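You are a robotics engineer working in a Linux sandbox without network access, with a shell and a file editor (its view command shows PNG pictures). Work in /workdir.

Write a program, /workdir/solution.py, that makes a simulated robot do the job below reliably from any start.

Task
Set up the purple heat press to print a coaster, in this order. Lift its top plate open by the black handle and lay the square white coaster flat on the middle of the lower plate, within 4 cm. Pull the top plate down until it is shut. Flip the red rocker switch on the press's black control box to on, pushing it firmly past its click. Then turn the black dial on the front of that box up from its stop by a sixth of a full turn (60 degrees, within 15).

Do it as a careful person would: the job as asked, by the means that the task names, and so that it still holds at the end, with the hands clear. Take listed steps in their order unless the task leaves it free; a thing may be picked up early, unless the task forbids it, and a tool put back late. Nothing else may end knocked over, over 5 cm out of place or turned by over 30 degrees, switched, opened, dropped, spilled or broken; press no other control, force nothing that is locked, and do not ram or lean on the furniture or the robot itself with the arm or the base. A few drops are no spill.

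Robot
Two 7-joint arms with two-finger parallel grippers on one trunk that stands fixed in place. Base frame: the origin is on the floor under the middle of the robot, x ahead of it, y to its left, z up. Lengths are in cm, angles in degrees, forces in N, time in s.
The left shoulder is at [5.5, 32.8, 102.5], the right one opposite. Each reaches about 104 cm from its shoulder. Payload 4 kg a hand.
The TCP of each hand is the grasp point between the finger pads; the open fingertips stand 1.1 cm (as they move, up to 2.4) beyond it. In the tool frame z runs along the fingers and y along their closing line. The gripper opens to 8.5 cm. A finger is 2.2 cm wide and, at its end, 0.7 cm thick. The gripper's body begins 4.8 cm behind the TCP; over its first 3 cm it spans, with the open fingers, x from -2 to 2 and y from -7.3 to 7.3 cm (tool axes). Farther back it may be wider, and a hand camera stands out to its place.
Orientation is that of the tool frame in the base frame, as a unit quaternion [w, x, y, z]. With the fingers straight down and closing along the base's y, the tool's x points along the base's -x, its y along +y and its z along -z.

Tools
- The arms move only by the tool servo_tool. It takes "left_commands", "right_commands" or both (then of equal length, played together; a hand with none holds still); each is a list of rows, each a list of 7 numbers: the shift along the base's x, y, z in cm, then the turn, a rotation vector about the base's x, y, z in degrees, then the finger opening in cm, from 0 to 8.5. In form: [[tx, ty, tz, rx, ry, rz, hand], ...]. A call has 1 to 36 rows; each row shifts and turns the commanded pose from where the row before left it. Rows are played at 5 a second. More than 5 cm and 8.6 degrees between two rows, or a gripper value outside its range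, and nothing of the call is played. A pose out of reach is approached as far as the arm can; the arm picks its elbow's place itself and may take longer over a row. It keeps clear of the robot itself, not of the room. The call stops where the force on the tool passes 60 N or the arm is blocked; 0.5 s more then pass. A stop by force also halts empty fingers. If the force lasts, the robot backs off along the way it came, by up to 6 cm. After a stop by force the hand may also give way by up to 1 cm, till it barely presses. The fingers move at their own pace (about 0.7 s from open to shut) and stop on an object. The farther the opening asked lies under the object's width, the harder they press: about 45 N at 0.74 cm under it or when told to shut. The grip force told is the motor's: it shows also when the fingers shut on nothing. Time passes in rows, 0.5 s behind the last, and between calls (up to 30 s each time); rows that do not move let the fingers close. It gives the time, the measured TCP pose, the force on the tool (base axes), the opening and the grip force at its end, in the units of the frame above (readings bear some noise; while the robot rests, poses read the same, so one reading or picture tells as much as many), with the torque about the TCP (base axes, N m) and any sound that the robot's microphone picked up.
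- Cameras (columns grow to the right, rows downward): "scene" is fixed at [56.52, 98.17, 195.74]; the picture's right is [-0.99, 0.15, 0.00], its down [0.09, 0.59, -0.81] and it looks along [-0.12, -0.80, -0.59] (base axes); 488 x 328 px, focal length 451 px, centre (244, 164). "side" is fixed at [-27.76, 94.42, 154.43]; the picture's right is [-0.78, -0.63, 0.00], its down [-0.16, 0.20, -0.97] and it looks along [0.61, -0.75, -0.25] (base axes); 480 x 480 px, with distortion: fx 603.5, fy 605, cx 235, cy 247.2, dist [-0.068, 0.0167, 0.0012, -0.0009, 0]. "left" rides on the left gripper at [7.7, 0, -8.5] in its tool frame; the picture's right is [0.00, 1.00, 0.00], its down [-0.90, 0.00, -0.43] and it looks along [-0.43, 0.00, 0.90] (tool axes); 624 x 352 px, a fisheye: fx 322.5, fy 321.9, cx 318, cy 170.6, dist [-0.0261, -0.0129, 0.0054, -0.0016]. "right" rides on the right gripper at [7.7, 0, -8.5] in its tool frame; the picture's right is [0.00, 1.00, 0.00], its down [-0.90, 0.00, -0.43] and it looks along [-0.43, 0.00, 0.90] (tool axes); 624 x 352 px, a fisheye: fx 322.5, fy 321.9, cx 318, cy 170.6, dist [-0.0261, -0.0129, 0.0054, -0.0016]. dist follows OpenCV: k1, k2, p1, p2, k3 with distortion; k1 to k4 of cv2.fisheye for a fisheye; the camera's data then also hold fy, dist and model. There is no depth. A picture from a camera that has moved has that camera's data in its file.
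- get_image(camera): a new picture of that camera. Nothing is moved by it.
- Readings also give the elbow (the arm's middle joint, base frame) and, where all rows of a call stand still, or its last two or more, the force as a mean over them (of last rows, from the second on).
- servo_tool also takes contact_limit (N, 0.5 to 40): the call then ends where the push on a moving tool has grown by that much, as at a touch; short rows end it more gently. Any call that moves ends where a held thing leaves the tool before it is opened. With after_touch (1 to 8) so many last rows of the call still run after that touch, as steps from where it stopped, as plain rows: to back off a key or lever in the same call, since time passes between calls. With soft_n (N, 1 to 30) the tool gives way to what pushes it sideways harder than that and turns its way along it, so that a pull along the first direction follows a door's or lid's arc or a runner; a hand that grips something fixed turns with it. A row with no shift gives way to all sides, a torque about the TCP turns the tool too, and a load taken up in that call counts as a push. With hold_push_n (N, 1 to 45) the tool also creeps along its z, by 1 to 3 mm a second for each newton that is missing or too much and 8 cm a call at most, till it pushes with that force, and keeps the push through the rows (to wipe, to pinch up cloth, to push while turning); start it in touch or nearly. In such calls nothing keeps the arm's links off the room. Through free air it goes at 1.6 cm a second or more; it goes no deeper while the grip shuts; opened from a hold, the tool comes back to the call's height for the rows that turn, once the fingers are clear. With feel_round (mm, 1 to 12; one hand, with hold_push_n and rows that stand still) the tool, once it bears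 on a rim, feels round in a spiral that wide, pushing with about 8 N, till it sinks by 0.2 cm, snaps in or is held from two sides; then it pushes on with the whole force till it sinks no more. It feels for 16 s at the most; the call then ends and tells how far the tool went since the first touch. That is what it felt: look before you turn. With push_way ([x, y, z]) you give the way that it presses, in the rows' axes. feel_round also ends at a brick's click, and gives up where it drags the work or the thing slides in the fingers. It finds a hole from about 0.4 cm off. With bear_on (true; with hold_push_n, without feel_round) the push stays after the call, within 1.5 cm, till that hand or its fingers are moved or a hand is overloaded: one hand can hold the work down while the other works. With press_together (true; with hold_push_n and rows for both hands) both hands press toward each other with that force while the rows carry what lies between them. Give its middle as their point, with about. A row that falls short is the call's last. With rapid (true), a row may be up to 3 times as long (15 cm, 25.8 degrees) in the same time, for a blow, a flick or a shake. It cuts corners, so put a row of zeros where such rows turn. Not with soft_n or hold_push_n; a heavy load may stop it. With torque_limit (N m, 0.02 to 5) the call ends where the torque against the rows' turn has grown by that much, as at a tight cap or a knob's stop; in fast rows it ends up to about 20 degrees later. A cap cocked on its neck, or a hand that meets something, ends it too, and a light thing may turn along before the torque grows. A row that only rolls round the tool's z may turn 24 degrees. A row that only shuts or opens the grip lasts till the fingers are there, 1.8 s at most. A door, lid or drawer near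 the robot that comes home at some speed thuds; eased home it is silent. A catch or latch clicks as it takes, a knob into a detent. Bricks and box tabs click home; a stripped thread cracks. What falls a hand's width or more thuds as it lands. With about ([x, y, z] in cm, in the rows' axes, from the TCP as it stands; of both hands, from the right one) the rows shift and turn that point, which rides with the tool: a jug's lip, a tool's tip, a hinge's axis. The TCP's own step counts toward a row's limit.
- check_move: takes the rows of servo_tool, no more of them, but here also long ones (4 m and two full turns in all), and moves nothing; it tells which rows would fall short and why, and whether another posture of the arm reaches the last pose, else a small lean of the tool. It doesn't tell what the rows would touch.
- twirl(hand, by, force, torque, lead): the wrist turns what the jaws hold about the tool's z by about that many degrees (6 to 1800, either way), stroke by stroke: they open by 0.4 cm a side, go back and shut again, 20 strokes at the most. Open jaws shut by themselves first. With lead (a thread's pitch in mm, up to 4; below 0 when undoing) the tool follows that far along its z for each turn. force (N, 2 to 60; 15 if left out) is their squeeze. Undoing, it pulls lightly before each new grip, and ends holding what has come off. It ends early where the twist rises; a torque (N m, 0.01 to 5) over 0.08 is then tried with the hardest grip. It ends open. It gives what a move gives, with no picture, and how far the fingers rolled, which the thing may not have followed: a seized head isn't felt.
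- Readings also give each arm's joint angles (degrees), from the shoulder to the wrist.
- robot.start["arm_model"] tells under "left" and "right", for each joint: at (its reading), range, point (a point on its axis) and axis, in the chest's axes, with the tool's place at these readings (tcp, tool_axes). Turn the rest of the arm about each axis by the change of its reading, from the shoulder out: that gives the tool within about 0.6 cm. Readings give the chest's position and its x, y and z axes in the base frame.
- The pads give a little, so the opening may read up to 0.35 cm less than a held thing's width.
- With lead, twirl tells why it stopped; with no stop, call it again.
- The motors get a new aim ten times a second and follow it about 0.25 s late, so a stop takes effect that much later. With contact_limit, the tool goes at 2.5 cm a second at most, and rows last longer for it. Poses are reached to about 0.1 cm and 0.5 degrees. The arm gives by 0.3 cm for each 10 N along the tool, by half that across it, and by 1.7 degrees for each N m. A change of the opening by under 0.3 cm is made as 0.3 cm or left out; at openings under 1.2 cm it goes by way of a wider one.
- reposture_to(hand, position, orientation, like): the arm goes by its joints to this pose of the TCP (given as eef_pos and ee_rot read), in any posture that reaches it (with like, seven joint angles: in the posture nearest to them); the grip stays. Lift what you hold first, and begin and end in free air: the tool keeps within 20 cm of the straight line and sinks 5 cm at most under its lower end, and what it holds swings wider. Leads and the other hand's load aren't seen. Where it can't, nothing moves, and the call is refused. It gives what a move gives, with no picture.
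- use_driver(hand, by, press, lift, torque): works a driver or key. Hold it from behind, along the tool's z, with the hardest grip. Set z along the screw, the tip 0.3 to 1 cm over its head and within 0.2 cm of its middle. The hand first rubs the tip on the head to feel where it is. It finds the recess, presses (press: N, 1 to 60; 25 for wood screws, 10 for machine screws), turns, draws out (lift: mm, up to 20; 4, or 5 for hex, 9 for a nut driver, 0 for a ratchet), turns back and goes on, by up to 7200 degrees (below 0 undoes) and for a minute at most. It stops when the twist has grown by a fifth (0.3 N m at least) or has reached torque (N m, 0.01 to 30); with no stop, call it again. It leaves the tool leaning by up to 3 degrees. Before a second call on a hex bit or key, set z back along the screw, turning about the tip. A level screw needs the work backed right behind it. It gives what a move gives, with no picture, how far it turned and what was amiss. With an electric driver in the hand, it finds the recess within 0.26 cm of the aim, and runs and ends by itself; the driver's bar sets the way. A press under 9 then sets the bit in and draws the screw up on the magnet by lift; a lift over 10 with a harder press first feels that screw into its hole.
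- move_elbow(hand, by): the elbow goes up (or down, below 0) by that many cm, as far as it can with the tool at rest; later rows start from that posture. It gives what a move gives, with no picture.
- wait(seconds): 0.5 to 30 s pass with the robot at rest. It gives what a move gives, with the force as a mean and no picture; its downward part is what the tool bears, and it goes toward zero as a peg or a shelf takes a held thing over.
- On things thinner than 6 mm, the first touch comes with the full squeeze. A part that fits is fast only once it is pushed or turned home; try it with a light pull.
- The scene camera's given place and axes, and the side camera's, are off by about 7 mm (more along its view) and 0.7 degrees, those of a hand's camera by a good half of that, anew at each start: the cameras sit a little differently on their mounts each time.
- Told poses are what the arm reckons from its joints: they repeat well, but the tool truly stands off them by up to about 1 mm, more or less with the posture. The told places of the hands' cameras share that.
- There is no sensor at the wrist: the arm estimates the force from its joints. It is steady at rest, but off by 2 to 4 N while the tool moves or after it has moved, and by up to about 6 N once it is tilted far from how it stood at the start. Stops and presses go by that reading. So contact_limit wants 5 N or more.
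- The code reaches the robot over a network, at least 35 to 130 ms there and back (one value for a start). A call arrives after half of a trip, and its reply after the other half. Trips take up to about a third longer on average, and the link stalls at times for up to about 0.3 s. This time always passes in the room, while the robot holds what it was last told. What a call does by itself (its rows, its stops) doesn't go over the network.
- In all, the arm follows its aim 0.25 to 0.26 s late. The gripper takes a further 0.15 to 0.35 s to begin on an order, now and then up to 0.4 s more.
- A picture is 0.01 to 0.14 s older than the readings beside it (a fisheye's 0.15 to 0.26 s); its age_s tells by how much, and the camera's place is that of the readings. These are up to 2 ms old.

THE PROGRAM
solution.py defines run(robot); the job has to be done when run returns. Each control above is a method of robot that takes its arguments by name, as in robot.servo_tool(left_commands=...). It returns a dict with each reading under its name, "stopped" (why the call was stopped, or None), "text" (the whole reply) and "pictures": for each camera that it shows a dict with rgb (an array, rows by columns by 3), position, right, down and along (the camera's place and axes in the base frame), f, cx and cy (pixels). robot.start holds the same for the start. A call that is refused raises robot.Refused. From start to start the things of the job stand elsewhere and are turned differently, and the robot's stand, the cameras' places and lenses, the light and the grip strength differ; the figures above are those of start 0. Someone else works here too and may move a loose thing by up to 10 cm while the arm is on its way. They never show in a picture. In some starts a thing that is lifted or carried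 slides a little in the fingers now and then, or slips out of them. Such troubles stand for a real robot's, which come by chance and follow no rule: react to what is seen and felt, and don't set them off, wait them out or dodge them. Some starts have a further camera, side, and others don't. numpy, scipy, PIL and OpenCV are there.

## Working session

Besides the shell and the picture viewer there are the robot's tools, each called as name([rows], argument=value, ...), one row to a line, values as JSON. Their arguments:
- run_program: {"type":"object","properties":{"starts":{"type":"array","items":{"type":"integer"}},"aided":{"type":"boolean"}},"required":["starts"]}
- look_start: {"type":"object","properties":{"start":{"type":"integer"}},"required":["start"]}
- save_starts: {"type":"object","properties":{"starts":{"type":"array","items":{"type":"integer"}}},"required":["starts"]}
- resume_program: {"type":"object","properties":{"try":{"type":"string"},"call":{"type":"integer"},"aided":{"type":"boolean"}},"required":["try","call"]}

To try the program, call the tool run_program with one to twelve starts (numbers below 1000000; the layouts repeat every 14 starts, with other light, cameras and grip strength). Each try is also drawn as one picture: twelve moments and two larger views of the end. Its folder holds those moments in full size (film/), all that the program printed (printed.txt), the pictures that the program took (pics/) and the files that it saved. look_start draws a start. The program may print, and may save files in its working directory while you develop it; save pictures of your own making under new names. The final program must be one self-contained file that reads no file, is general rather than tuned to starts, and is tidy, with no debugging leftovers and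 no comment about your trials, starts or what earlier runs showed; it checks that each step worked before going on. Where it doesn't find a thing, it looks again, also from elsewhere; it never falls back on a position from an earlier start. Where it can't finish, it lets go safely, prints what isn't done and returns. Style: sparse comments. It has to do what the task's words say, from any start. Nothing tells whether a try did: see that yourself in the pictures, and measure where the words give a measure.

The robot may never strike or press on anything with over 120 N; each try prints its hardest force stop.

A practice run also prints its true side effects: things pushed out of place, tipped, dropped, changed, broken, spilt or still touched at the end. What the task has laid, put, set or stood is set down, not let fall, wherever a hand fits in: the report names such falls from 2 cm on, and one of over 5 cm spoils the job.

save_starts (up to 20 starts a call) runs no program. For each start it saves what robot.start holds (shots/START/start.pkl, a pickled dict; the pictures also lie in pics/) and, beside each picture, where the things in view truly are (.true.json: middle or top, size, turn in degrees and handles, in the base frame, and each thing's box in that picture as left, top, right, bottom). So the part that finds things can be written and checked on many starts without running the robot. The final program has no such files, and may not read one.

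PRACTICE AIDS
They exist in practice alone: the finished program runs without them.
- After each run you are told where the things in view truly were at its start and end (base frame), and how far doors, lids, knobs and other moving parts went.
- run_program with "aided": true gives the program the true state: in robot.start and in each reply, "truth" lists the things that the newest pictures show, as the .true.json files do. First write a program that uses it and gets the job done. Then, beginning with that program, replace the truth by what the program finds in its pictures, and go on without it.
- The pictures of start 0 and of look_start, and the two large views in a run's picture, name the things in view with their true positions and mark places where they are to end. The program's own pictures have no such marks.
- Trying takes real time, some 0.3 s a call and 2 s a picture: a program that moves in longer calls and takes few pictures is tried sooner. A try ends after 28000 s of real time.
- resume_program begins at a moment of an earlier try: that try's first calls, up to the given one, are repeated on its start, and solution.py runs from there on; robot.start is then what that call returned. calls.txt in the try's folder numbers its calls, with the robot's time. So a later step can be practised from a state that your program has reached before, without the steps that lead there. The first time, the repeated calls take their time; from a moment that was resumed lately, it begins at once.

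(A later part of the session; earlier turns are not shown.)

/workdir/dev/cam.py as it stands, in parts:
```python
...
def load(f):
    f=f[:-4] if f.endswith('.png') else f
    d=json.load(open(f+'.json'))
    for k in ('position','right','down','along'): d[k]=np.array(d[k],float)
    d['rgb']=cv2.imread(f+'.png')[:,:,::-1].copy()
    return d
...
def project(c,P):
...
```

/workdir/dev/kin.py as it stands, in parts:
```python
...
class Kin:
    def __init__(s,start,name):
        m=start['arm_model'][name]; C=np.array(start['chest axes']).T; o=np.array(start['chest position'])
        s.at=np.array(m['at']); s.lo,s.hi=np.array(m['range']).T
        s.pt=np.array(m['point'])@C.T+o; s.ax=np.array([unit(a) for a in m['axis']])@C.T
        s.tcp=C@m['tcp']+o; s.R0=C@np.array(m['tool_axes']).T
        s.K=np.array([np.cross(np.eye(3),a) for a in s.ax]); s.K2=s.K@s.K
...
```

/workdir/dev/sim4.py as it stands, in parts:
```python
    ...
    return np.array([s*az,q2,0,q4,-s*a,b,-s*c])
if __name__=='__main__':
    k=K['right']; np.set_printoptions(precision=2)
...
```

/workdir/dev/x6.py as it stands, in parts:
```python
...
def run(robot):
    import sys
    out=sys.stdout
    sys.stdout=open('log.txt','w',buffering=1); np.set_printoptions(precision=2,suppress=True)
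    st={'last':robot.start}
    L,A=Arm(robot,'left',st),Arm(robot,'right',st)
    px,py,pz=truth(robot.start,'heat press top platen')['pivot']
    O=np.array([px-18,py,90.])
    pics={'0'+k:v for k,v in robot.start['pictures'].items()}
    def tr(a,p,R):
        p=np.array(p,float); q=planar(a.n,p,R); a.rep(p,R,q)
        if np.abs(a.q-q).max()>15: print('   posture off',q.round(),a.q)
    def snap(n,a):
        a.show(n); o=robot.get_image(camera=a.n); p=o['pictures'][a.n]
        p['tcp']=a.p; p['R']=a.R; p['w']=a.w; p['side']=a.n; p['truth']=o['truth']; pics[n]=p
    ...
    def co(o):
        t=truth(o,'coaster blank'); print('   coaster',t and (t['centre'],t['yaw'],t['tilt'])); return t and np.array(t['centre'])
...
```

View /workdir/view/a.png

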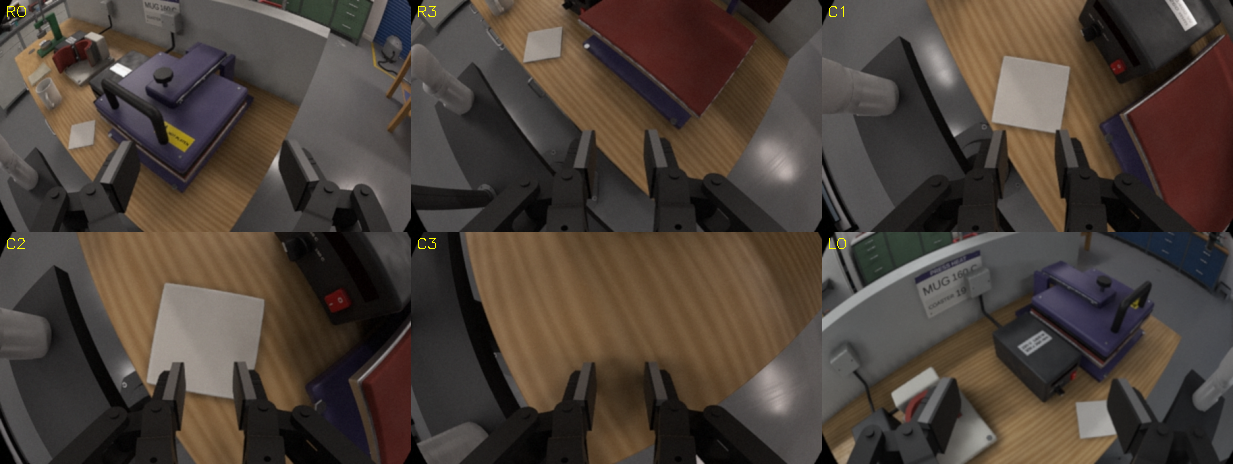

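```bash
cd /workdir
cat > dev/data.py <<'E'
import pickle,glob,numpy as np
def runs(pat='runs/01[0-9]_start*/data.pkl'):
    for f in sorted(glob.glob('/workdir/'+pat)):
        d=pickle.load(open(f,'rb')); d['name']=f.split('/')[-2]
        for k,c in d['pics'].items():
            c.setdefault('side',{'L':'left','R':'right'}.get(k[0],k[1:]))
        yield d
E
cat > dev/t4.py <<'E'
from data import *
from cam import *
np.set_printoptions(precision=2,suppress=True,linewidth=200)
def uv(rgb):
    a=cv2.GaussianBlur(rgb.astype(np.float32),(0,0),1.2)+6
    return np.log(a[...,0]/a[...,1]),np.log(a[...,2]/a[...,1]),a.mean(-1)-6
def grey(rgb):
    u,v,l=uv(rgb); ok=(l>45)&(l<235)
    H=np.histogram2d(u[ok],v[ok],bins=70,range=[[-.35,.35]]*2)[0]; H=cv2.GaussianBlur(H,(0,0),1.5)
    g=(np.arange(70)-34.5)*.01; H*=np.exp(-(g[:,None]**2+g[None]**2)/(2*.13**2))
    i,j=np.unravel_index(H.argmax(),H.shape); return np.array([g[i],g[j]])
for d in runs():
    O=d['O']; co=[t for t in d['truth'] if t['name']=='coaster blank']
    for k in ('R1','L1','0scene'):
        if k not in d['pics']: continue
        c=d['pics'][k]; u,v,l=uv(c['rgb']); out=[]
        pts={'cov':O+[-7,11 if k!='R1' else -13,13.7],'wood':O+([-5,-22,0] if k=='R1' else [-3,34,0])}
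        if co: pts['coa']=np.array(co[0]['centre'])
        for n,P in pts.items():
            x,y=project(c,P).astype(int)
            if 3<x<u.shape[1]-3 and 3<y<u.shape[0]-3: out.append('%s %5.2f %5.2f %3d'%(n,*[np.median(m[y-2:y+3,x-2:x+3]) for m in(u,v,l)]))
        print(d['name'][4:].ljust(8),k.ljust(6),grey(c['rgb']),' | '.join(out))
E
cd dev; python3 t4.py
```

```text
start10  R1     [ 0.03 -0.03] cov  0.11 -0.39 102 | wood  0.23 -0.35 102 | coa  0.04 -0.06 147
start10  L1     [-0.01 -0.03] cov -0.00 -0.05  30 | wood  0.20 -0.34  83 | coa  0.01 -0.04 141
start10  0scene [ 0.01 -0.01] cov  0.07  0.40  50 | wood  0.22 -0.36  64 | coa  0.03 -0.04 115
start11  R1     [0.01 0.07] cov  0.11 -0.58 101 | wood  0.22 -0.25 104 | coa  0.02  0.02 151
start11  L1     [-0.01  0.04] cov  0.00  0.08  46 | wood  0.19 -0.28 126 | coa -0.00  0.02 202
start11  0scene [-0.01  0.04] cov  0.05  0.31  62 | wood -0.01  0.06 128 | coa  0.01  0.01 134
start2   R1     [0.03 0.01] cov  0.10 -0.24  83 | wood  0.21 -0.34 104 | coa  0.03 -0.04 140
start2   L1     [ 0.03 -0.04] cov  0.07  0.27  86 | wood  0.24 -0.38 100 | coa  0.04 -0.05 156
start2   0scene [ 0.01 -0.01] cov  0.08  0.38  54 | wood  0.21 -0.38  74 | coa  0.03 -0.05 109
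start3   R1     [ 0.09 -0.07] cov  0.15  0.25  86 | wood  0.28 -0.40 124 | coa  0.10 -0.10 184
start3   L1     [ 0.03 -0.03] cov  0.09  0.33  87 | wood  0.24 -0.38 127 | coa  0.05 -0.05 192
start3   0scene [-0.01 -0.01] cov  0.08  0.40  59 | wood  0.22 -0.39  88 | coa  0.02 -0.05 143
start5   R1     [-0.01 -0.04] cov  0.09 -0.87  97 | wood  0.19 -0.37  88 | coa  0.00 -0.07 130
start5   L1     [-0.01 -0.04] cov  0.04  0.28  59 | wood  0.20 -0.37  64 | coa -0.00 -0.05 128
start5   0scene [ 0.03 -0.06] cov  0.08  0.17  66 | coa  0.04 -0.10 131
start6   R1     [0.01 0.03] cov  0.09  0.05  98 | wood  0.24 -0.32  99 | coa  0.04 -0.01 185
start6   L1     [0.01 0.01] cov  0.06  0.35  79 | wood  0.20 -0.31 124 | coa  0.03 -0.01 193
start6   0scene [-0.04  0.04] cov  0.05  0.42  64 | wood  0.18 -0.33  77 | coa -0.00  0.00 144
start7   R1     [-0.01  0.01] cov  0.06 -0.08  85 | wood  0.22 -0.32  79 | coa  0.02 -0.02 135
start7   L1     [-0.01  0.04] cov  0.04  0.31  87 | wood  0.21 -0.28 110 | coa  0.01  0.01 163
start7   0scene [-0.03  0.04] cov  0.05  0.44  56 | coa -0.00 -0.01 134
start9   R1     [-0.04  0.03] cov  0.07 -0.91 103 | wood  0.18 -0.31  76 | coa -0.01 -0.01 162
start9   L1     [-0.01  0.01] cov  0.05  0.35  67 | wood  0.20 -0.33 100 | coa  0.00 -0.01 136
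start9   0scene [-0.07  0.06] cov  0.01  0.47  48 | coa -0.04  0.02 127
start3   R1     [ 0.09 -0.07] cov  0.18 -0.74 115 | wood  0.32 -0.47 106 | coa  0.10 -0.10 175
start3   L1     [0.01 0.01] cov  0.10  0.37  70 | wood  0.22 -0.37 125 | coa  0.20 -0.31 138
start3   0scene [-0.01 -0.01] cov  0.08  0.40  59 | wood  0.22 -0.39  88 | coa  0.02 -0.05 143
start10  R1     [ 0.01 -0.03] cov  0.13 -1.10 108 | wood  0.23 -0.38  86 | coa  0.05 -0.06 123
start10  L1     [-0.03  0.01] cov  0.06  0.36  59 | wood  0.21 -0.38  74 | coa  0.18 -0.29  86
start10  0scene [ 0.01 -0.01] cov  0.07  0.40  50 | wood  0.22 -0.36  64 | coa  0.03 -0.04 115
start12  R1     [ 0.04 -0.03] cov  0.16 -0.81  89 | wood  0.26 -0.36  80 | coa  0.07 -0.06 144
start12  L1     [0.01 0.01] cov  0.08  0.37  64 | wood  0.23 -0.34  97 | coa  0.23 -0.33 101
start12  0scene [-0.01 -0.01] cov  0.06  0.34  48 | wood -0.01 -0.01 129 | coa  0.01 -0.05 131
start16  R1     [0.01 0.01] cov  0.12 -1.12 130 | wood  0.25 -0.38  97 | coa  0.04 -0.03 171
start16  L1     [-0.04  0.04] cov  0.04  0.40  83 | wood  0.17 -0.34 126 | coa  0.20 -0.38 119
start16  0scene [0.01 0.01] cov  0.08  0.40  73 | wood  0.22 -0.35 103 | coa  0.03 -0.03 148
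start8   R1     [ 0.04 -0.01] cov  0.10  0.27  64 | wood  0.25 -0.35  77 | coa  0.06 -0.05 147
start8   0scene [ 0.04 -0.01] cov  0.11  0.39  58 | coa  0.05 -0.04 156
```

```bash
cd /workdir; cat > dev/see.py <<'E'
import cv2
import numpy as np
from scipy.ndimage import map_coordinates
from scipy.optimize import least_squares
from scipy.spatial.transform import Rotation


def unit(v):
    v = np.asarray(v, float)
    return v / np.linalg.norm(v, axis=-1, keepdims=True)


def turn(x, y, z):
    return Rotation.from_rotvec([x, y, z], degrees=True).as_matrix()


# Colours as (log R/G, log B/G) after white balance.
GREY, WOOD, PURPLE, RED, YELLOW, BLUE = range(6)
CHROMA = np.array([[0, 0], [.22, -.35], [.08, .34], [.75, -.03], [.1, -.95], [-.4, .35]])

# The press in its own frame: origin on the bench under the middle of the lower plate, x to the back.
# Parts are rounded boxes: colour, low corner, high corner, rounding.
FIXED = [
    (PURPLE, (-13.5, -14, 0), (20, 14, 1.5), .3),
    (GREY, (-13.2, -15.2, 7), (13.2, 15.2, 8.3), .1),
    (RED, (-13, -15, 8.3), (13, 15, 9.2), .1),
    (GREY, (-8, 17.2, .3), (10, 28.8, 10), .5),
    (RED, (-8.8, 18.6, 2.3), (-8, 20.4, 5.3), .1),
]
LID = [
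    (GREY, (-13, -15, 9.8), (13, 15, 11), .1),
    (PURPLE, (-13, -15, 11), (13, 15, 13.7), .8),
    (GREY, (-11.1, -8, 20.4), (-8.9, 8, 22.6), 1.1),
]
HINGE = np.array([18, 0, 12.5])


def chroma(rgb):
    a = cv2.GaussianBlur(rgb.astype(np.float32), (0, 0), .9) + 6
    return np.log(a[..., ::2] / a[..., 1:2])


def colour_cast(rgb):
    """The commonest near-grey chroma."""
    light = rgb.mean(-1)
    c = chroma(rgb)[(light > 45) & (light < 235)]
    counts = np.histogram2d(*c.T, bins=70, range=[[-.35, .35]] * 2)[0]
    grid = (np.arange(70) - 34.5) * .01
    counts = cv2.GaussianBlur(counts, (0, 0), 1.5) * np.exp(-(grid[:, None] ** 2 + grid ** 2) / .034)
    return grid[list(np.unravel_index(counts.argmax(), counts.shape))]


class View:
    """One picture, its colour classes and its camera."""

    def __init__(self, picture, camera, cast):
        self.camera, self.lens = camera, picture
        self.eye = np.array(picture["position"], float)
        self.axes = np.array([picture[k] for k in ("right", "down", "along")], float)
        rgb = picture["rgb"] * np.exp([-cast[0], 0, -cast[1]])
        distance = ((chroma(rgb)[None] - CHROMA[:, None, None]) ** 2).sum(-1)
        weight = np.exp((distance.min(0) - distance) / .03)
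        self.colours = (weight / weight.sum(0)).astype(np.float32)
        self.whiteness = np.log(cv2.GaussianBlur(rgb, (0, 0), .8).min(-1) + 8).astype(np.float32)
        self.lid = 0.

    def placed(self, mount):
        """Eye and axes, corrected for how the camera sits on its mount."""
        return self.eye + mount[:3] @ self.axes, turn(*mount[3:]) @ self.axes

    def project(self, points, mount):
        eye, axes = self.placed(mount)
        q = (points - eye) @ axes.T
        r = np.hypot(q[..., 0], q[..., 1]) + 1e-9
        angle = np.arctan2(r, q[..., 2])
        if self.lens.get("model") == "fisheye":
            angle = np.minimum(angle, 1.5)
            radius = angle * np.polyval([*self.lens["dist"][::-1], 1], angle ** 2)
        else:
            radius = np.tan(np.minimum(angle, 1.2))
        focal = np.array([self.lens["f"], self.lens.get("fy", self.lens["f"])])
        return q[..., :2] * (radius / r)[..., None] * focal + [self.lens["cx"], self.lens["cy"]]


def sample(image, pixels, outside=0.):
    return map_coordinates(image, [pixels[..., 1], pixels[..., 0]], order=1, cval=outside)


def parts(lid):
    """Colour, middle, half size, rounding and axes of every part at this lid angle."""
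    for group, axes in ((FIXED, np.eye(3)), (LID, turn(0, lid, 0))):
        for colour, low, high, rounding in group:
            middle = HINGE + axes @ (np.add(low, high) / 2 - HINGE)
            yield colour, middle, np.subtract(high, low) / 2, rounding, axes


def first_hit(eye, points, model):
    """Index of the part that the ray to each point meets first, or -1."""
    nearest, index = np.full(len(points), np.inf), np.full(len(points), -1)
    for i, (_, middle, half, rounding, axes) in enumerate(model):
        start, way = (eye - middle) @ axes, (points - eye) @ axes + 1e-9
        ends = (np.multiply.outer([-1, 1], half - .3 * rounding)[:, None] - start) / way
        enter = ends.min(0).max(-1)
        hit = (enter < ends.max(0).min(-1)) & (enter > 0) & (enter < nearest)
        nearest[hit], index[hit] = enter[hit], i
    return index


def outline(eye, lid):
    """Visible silhouette points of the press, their outward normals and the colours inside and outside."""
    model = list(parts(lid))
    points, normals, owner = [], [], []
    for i, (_, middle, half, rounding, axes) in enumerate(model):
        core, local = half - rounding, (eye - middle) @ axes
        for a, b, c in ((0, 1, 2), (1, 2, 0), (2, 0, 1)):
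            for sb, sc in ((1, 1), (1, -1), (-1, 1), (-1, -1)):
                if core[a] < .6 or (sb * local[b] > core[b]) == (sc * local[c] > core[c]):
                    continue
                p = np.zeros((int(4 + core[a]), 3))
                p[:, a] = np.linspace(.3 - core[a], core[a] - .3, len(p))
                p[:, b], p[:, c] = sb * core[b], sc * core[c]
                n = unit(np.cross(p - local, np.eye(3)[a]))
                n *= np.sign(sb * n[:, b] + sc * n[:, c])[:, None]
                points.append(middle + (p + rounding * n) @ axes.T)
                normals.append(n @ axes.T)
                owner += [i] * len(p)
    points, normals, owner = np.vstack(points), np.vstack(normals), np.array(owner)
    behind = first_hit(eye, points + .3 * normals, model)
    colours = np.array([part[0] for part in model] + [WOOD])
    seen = (first_hit(eye, points - .3 * normals, model) == owner) & (colours[behind] != colours[owner])
    return points[seen], normals[seen], colours[owner][seen], colours[behind][seen], owner[seen]


def match_edges(view, pixels, across, inside, outside, reach):
    """For each outline pixel, the nearby place where its two colours meet."""
    steps = np.arange(-reach - 3, reach + 3.1, .5)
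    lines = pixels[:, None] + steps[:, None] * across[:, None]
    maps = np.array([sample(m, lines) for m in view.colours[:BLUE]])
    each = np.arange(len(pixels))
    inner, outer = np.cumsum(maps[inside, each], 1), np.cumsum(maps[outside, each], 1)
    score = (inner[:, 6:-6] - inner[:, :-12] + outer[:, 12:] - outer[:, 6:-6]) / 12
    steps = steps[6:-6] + .25
    best = (score - .15 * np.abs(steps) / reach).argmax(1)
    peak = np.maximum(score - score[each, best, None] + .15, 0) * (np.abs(steps - steps[best, None]) <= 1.5)
    shift = peak @ steps / peak.sum(1)
    return pixels + shift[:, None] * across, score[each, best] > .7


class Press:
    """The pose of the press, fitted to all hand pictures together with the cameras' mounts."""

    def __init__(self, pose):
        self.state = np.r_[pose, np.zeros(12)]
        self.views = []

    def to_base(self, points, state=None):
        state = self.state if state is None else state
        return np.asarray(points, float) @ turn(0, 0, state[3]).T + state[:3]

    def from_base(self, points):
        return (points - self.state[:3]) @ turn(0, 0, self.state[3])

    def mount(self, view, state=None):
        state = self.state if state is None else state
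        return {"left": state[4:10], "right": state[10:]}.get(view.camera, np.zeros(6))

    def pixels(self, view, points, state=None):
        return view.project(self.to_base(points, state), self.mount(view, state))

    def edges(self, view, reach):
        eye = self.from_base(view.placed(self.mount(view))[0])
        points, normals, inside, outside, owner = outline(eye, view.lid)
        pixels = self.pixels(view, points)
        across = unit(self.pixels(view, points + .1 * normals) - pixels + 1e-9)
        found, good = match_edges(view, pixels, across, inside, outside, reach)
        self.debug = pixels, found, good, owner, normals
        return points[good], found[good], across[good]

    def fit(self, reaches):
        spread = np.tile([.25] * 3 + [.4] * 3, 2)
        for reach in reaches:
            edges = [self.edges(view, reach) for view in self.views]

            def misfit(state):
                errors = np.concatenate([((self.pixels(view, points, state) - found) * across).sum(1)
                                         for view, (points, found, across) in zip(self.views, edges)])
                errors = errors / (1 + (errors * 4 / reach) ** 2) ** .25
                return np.r_[errors / 2, state[4:] / spread]

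            result = least_squares(misfit, self.state, max_nfev=6)
            self.state = result.x
        return result
E
cat > dev/ov.py <<'E'
import sys
from data import *
from see import *
np.set_printoptions(precision=2,suppress=True,linewidth=200)
def lid_of(c,k,d):
    if 'truth' in c:
        for t in c['truth']:
            if t['name']=='heat press top platen': return t['now']
        return 49. if k[0] in 'CDP' or k=='R3' else 0.
    return 49. if k=='R4' and d['name'][4:] in('start2','start6','start7','start9') else 0.
def views(d,keys):
    casts={}; out=[]
    for k in keys:
        if k not in d['pics']: continue
        c=d['pics'][k]; s=c['side']
        if s not in casts: casts[s]=colour_cast(d['pics'].get({'left':'LO','right':'RO'}.get(s),c)['rgb'])
        v=View(c,s,casts[s]); v.lid=lid_of(c,k,d); v.key=k; out.append(v)
    return out
def overlay(P,v,reach=4,k=2):
    P.edges(v,reach); px,found,good,owner,_=P.debug
    im=cv2.resize(v.lens['rgb'][:,:,::-1],None,fx=k,fy=k,interpolation=cv2.INTER_CUBIC)
    im=(255*(im/255.)**.7).astype(np.uint8)
    for p,f,g in zip(px,found,good):
        cv2.circle(im,tuple(((p+.5)*k).astype(int).tolist()),2,(0,255,0) if g else (0,0,255),-1)
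        if g: cv2.line(im,tuple(((p+.5)*k).astype(int).tolist()),tuple(((f+.5)*k).astype(int).tolist()),(255,255,0),1)
    cv2.putText(im,v.key,(5,16),0,0.5,(0,255,255),1)
    return im
if __name__=='__main__':
    d=[d for d in runs() if d['name']==sys.argv[1]][0]
    P=Press([*d['O'],0]); P.views=views(d,['LO','RO','R1','R2','R3','D1','L1','L2','L3'])
    P.fit([8,4]); print(P.state-np.r_[d['O'],np.zeros(13)])
    ims=[overlay(P,v) for v in P.views if v.key in sys.argv[2:]]
    cv2.imwrite('/workdir/view/a.png',np.vstack(ims))
E
cd dev; time python3 ov.py 013_start16 R1 L3
```

```text
[ 0.14  0.05  0.02  0.23  0.4  -0.52  0.83  0.42 -0.08 -0.13 -0.1   0.05 -0.3  -0.56 -0.24  0.57]
real	0m1.453s
user	0m1.439s
sys	0m0.300s
```

View /workdir/view/a.png

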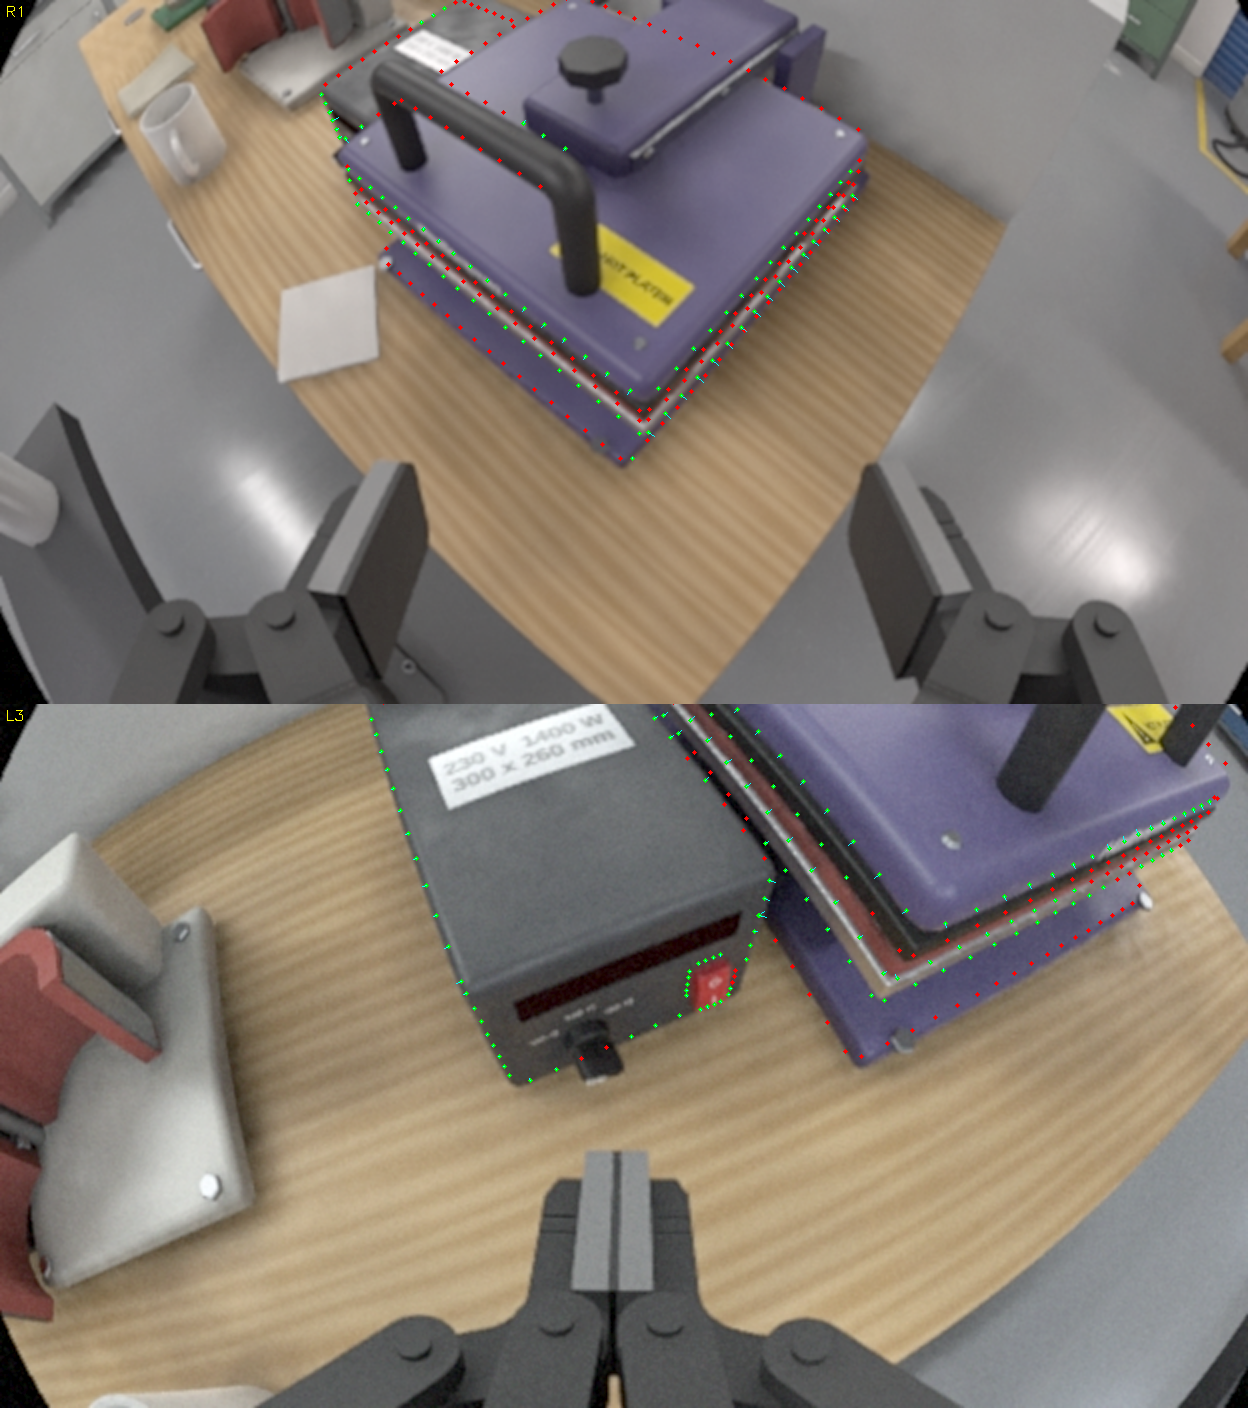

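```bash
cd /workdir; ls; ls dev runs; cat dev/see.py
```

```text
dev
pics
runs
shots
solution.py
start0
tools_list.py
view
dev:
cam.py
data.py
kin.py
lib0.py
ov.py
pk.py
see.py
sheet.py
sim.py
sim2.py
sim3.py
sim4.py
sim5.py
t1.py
t2.py
t3.py
t4.py
x1.py
x2.py
x3.py
x4.py
x5.py
x6.py

runs:
002_start0
003_start0
004_start0
005_start0
006_start0
007_start0
008_start0
009_start9
010_start10
010_start11
010_start2
010_start3
010_start5
010_start6
010_start7
010_start9
011_start3
012_start3
013_start10
013_start12
013_start16
013_start8
import cv2
import numpy as np
from scipy.ndimage import map_coordinates
from scipy.optimize import least_squares
from scipy.spatial.transform import Rotation


def unit(v):
    v = np.asarray(v, float)
    return v / np.linalg.norm(v, axis=-1, keepdims=True)


def turn(x, y, z):
    return Rotation.from_rotvec([x, y, z], degrees=True).as_matrix()


# Colours as (log R/G, log B/G) after white balance.
GREY, WOOD, PURPLE, RED, YELLOW, BLUE = range(6)
CHROMA = np.array([[0, 0], [.22, -.35], [.08, .34], [.75, -.03], [.1, -.95], [-.4, .35]])

# The press in its own frame: origin on the bench under the middle of the lower plate, x to the back.
# Parts are rounded boxes: colour, low corner, high corner, rounding.
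FIXED = [
    (PURPLE, (-13.5, -14, 0), (20, 14, 1.5), .3),
    (GREY, (-13.2, -15.2, 7), (13.2, 15.2, 8.3), .1),
    (RED, (-13, -15, 8.3), (13, 15, 9.2), .1),
    (GREY, (-8, 17.2, .3), (10, 28.8, 10), .5),
    (RED, (-8.8, 18.6, 2.3), (-8, 20.4, 5.3), .1),
]
LID = [
    (GREY, (-13, -15, 9.8), (13, 15, 11), .1),
    (PURPLE, (-13, -15, 11), (13, 15, 13.7), .8),
    (GREY, (-11.1, -8, 20.4), (-8.9, 8, 22.6), 1.1),
]
HINGE = np.array([18, 0, 12.5])


def chroma(rgb):
    a = cv2.GaussianBlur(rgb.astype(np.float32), (0, 0), .9) + 6
    return np.log(a[..., ::2] / a[..., 1:2])


def colour_cast(rgb):
    """The commonest near-grey chroma."""
    light = rgb.mean(-1)
    c = chroma(rgb)[(light > 45) & (light < 235)]
    counts = np.histogram2d(*c.T, bins=70, range=[[-.35, .35]] * 2)[0]
    grid = (np.arange(70) - 34.5) * .01
    counts = cv2.GaussianBlur(counts, (0, 0), 1.5) * np.exp(-(grid[:, None] ** 2 + grid ** 2) / .034)
    return grid[list(np.unravel_index(counts.argmax(), counts.shape))]


class View:
    """One picture, its colour classes and its camera."""

    def __init__(self, picture, camera, cast):
        self.camera, self.lens = camera, picture
        self.eye = np.array(picture["position"], float)
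        self.axes = np.array([picture[k] for k in ("right", "down", "along")], float)
        rgb = picture["rgb"] * np.exp([-cast[0], 0, -cast[1]])
        distance = ((chroma(rgb)[None] - CHROMA[:, None, None]) ** 2).sum(-1)
        weight = np.exp((distance.min(0) - distance) / .03)
        self.colours = (weight / weight.sum(0)).astype(np.float32)
        self.whiteness = np.log(cv2.GaussianBlur(rgb, (0, 0), .8).min(-1) + 8).astype(np.float32)
        self.lid = 0.

    def placed(self, mount):
        """Eye and axes, corrected for how the camera sits on its mount."""
        return self.eye + mount[:3] @ self.axes, turn(*mount[3:]) @ self.axes

    def project(self, points, mount):
        eye, axes = self.placed(mount)
        q = (points - eye) @ axes.T
        r = np.hypot(q[..., 0], q[..., 1]) + 1e-9
        angle = np.arctan2(r, q[..., 2])
        if self.lens.get("model") == "fisheye":
            angle = np.minimum(angle, 1.5)
            radius = angle * np.polyval([*self.lens["dist"][::-1], 1], angle ** 2)
        else:
            radius = np.tan(np.minimum(angle, 1.2))
        focal = np.array([self.lens["f"], self.lens.get("fy", self.lens["f"])])
        return q[..., :2] * (radius / r)[..., None] * focal + [self.lens["cx"], self.lens["cy"]]


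def sample(image, pixels, outside=0.):
    return map_coordinates(image, [pixels[..., 1], pixels[..., 0]], order=1, cval=outside)


def parts(lid):
    """Colour, middle, half size, rounding and axes of every part at this lid angle."""
    for group, axes in ((FIXED, np.eye(3)), (LID, turn(0, lid, 0))):
        for colour, low, high, rounding in group:
            middle = HINGE + axes @ (np.add(low, high) / 2 - HINGE)
            yield colour, middle, np.subtract(high, low) / 2, rounding, axes


def first_hit(eye, points, model):
    """Index of the part that the ray to each point meets first, or -1."""
    nearest, index = np.full(len(points), np.inf), np.full(len(points), -1)
    for i, (_, middle, half, rounding, axes) in enumerate(model):
        start, way = (eye - middle) @ axes, (points - eye) @ axes + 1e-9
        ends = (np.multiply.outer([-1, 1], half - .3 * rounding)[:, None] - start) / way
        enter = ends.min(0).max(-1)
        hit = (enter < ends.max(0).min(-1)) & (enter > 0) & (enter < nearest)
        nearest[hit], index[hit] = enter[hit], i
    return index


def outline(eye, lid):
    """Visible silhouette points of the press, their outward normals and the colours inside and outside."""
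    model = list(parts(lid))
    points, normals, owner = [], [], []
    for i, (_, middle, half, rounding, axes) in enumerate(model):
        core, local = half - rounding, (eye - middle) @ axes
        for a, b, c in ((0, 1, 2), (1, 2, 0), (2, 0, 1)):
            for sb, sc in ((1, 1), (1, -1), (-1, 1), (-1, -1)):
                if core[a] < .6 or (sb * local[b] > core[b]) == (sc * local[c] > core[c]):
                    continue
                p = np.zeros((int(4 + core[a]), 3))
                p[:, a] = np.linspace(.3 - core[a], core[a] - .3, len(p))
                p[:, b], p[:, c] = sb * core[b], sc * core[c]
                n = unit(np.cross(p - local, np.eye(3)[a]))
                n *= np.sign(sb * n[:, b] + sc * n[:, c])[:, None]
                points.append(middle + (p + rounding * n) @ axes.T)
                normals.append(n @ axes.T)
                owner += [i] * len(p)
    points, normals, owner = np.vstack(points), np.vstack(normals), np.array(owner)
    behind = first_hit(eye, points + .3 * normals, model)
    colours = np.array([part[0] for part in model] + [WOOD])
    seen = (first_hit(eye, points - .3 * normals, model) == owner) & (colours[behind] != colours[owner])
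    return points[seen], normals[seen], colours[owner][seen], colours[behind][seen], owner[seen]


def match_edges(view, pixels, across, inside, outside, reach):
    """For each outline pixel, the nearby place where its two colours meet."""
    steps = np.arange(-reach - 3, reach + 3.1, .5)
    lines = pixels[:, None] + steps[:, None] * across[:, None]
    maps = np.array([sample(m, lines) for m in view.colours[:BLUE]])
    each = np.arange(len(pixels))
    inner, outer = np.cumsum(maps[inside, each], 1), np.cumsum(maps[outside, each], 1)
    score = (inner[:, 6:-6] - inner[:, :-12] + outer[:, 12:] - outer[:, 6:-6]) / 12
    steps = steps[6:-6] + .25
    best = (score - .15 * np.abs(steps) / reach).argmax(1)
    peak = np.maximum(score - score[each, best, None] + .15, 0) * (np.abs(steps - steps[best, None]) <= 1.5)
    shift = peak @ steps / peak.sum(1)
    return pixels + shift[:, None] * across, score[each, best] > .7


class Press:
    """The pose of the press, fitted to all hand pictures together with the cameras' mounts."""

    def __init__(self, pose):
        self.state = np.r_[pose, np.zeros(12)]
        self.views = []

    def to_base(self, points, state=None):
        state = self.state if state is None else state
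        return np.asarray(points, float) @ turn(0, 0, state[3]).T + state[:3]

    def from_base(self, points):
        return (points - self.state[:3]) @ turn(0, 0, self.state[3])

    def mount(self, view, state=None):
        state = self.state if state is None else state
        return {"left": state[4:10], "right": state[10:]}.get(view.camera, np.zeros(6))

    def pixels(self, view, points, state=None):
        return view.project(self.to_base(points, state), self.mount(view, state))

    def edges(self, view, reach):
        eye = self.from_base(view.placed(self.mount(view))[0])
        points, normals, inside, outside, owner = outline(eye, view.lid)
        pixels = self.pixels(view, points)
        across = unit(self.pixels(view, points + .1 * normals) - pixels + 1e-9)
        found, good = match_edges(view, pixels, across, inside, outside, reach)
        self.debug = pixels, found, good, owner, normals
        return points[good], found[good], across[good]

    def fit(self, reaches):
        spread = np.tile([.25] * 3 + [.4] * 3, 2)
        for reach in reaches:
            edges = [self.edges(view, reach) for view in self.views]

            def misfit(state):
                errors = np.concatenate([((self.pixels(view, points, state) - found) * across).sum(1)
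                                         for view, (points, found, across) in zip(self.views, edges)])
                errors = errors / (1 + (errors * 4 / reach) ** 2) ** .25
                return np.r_[errors / 2, state[4:] / spread]

            result = least_squares(misfit, self.state, max_nfev=6)
            self.state = result.x
        return result
```

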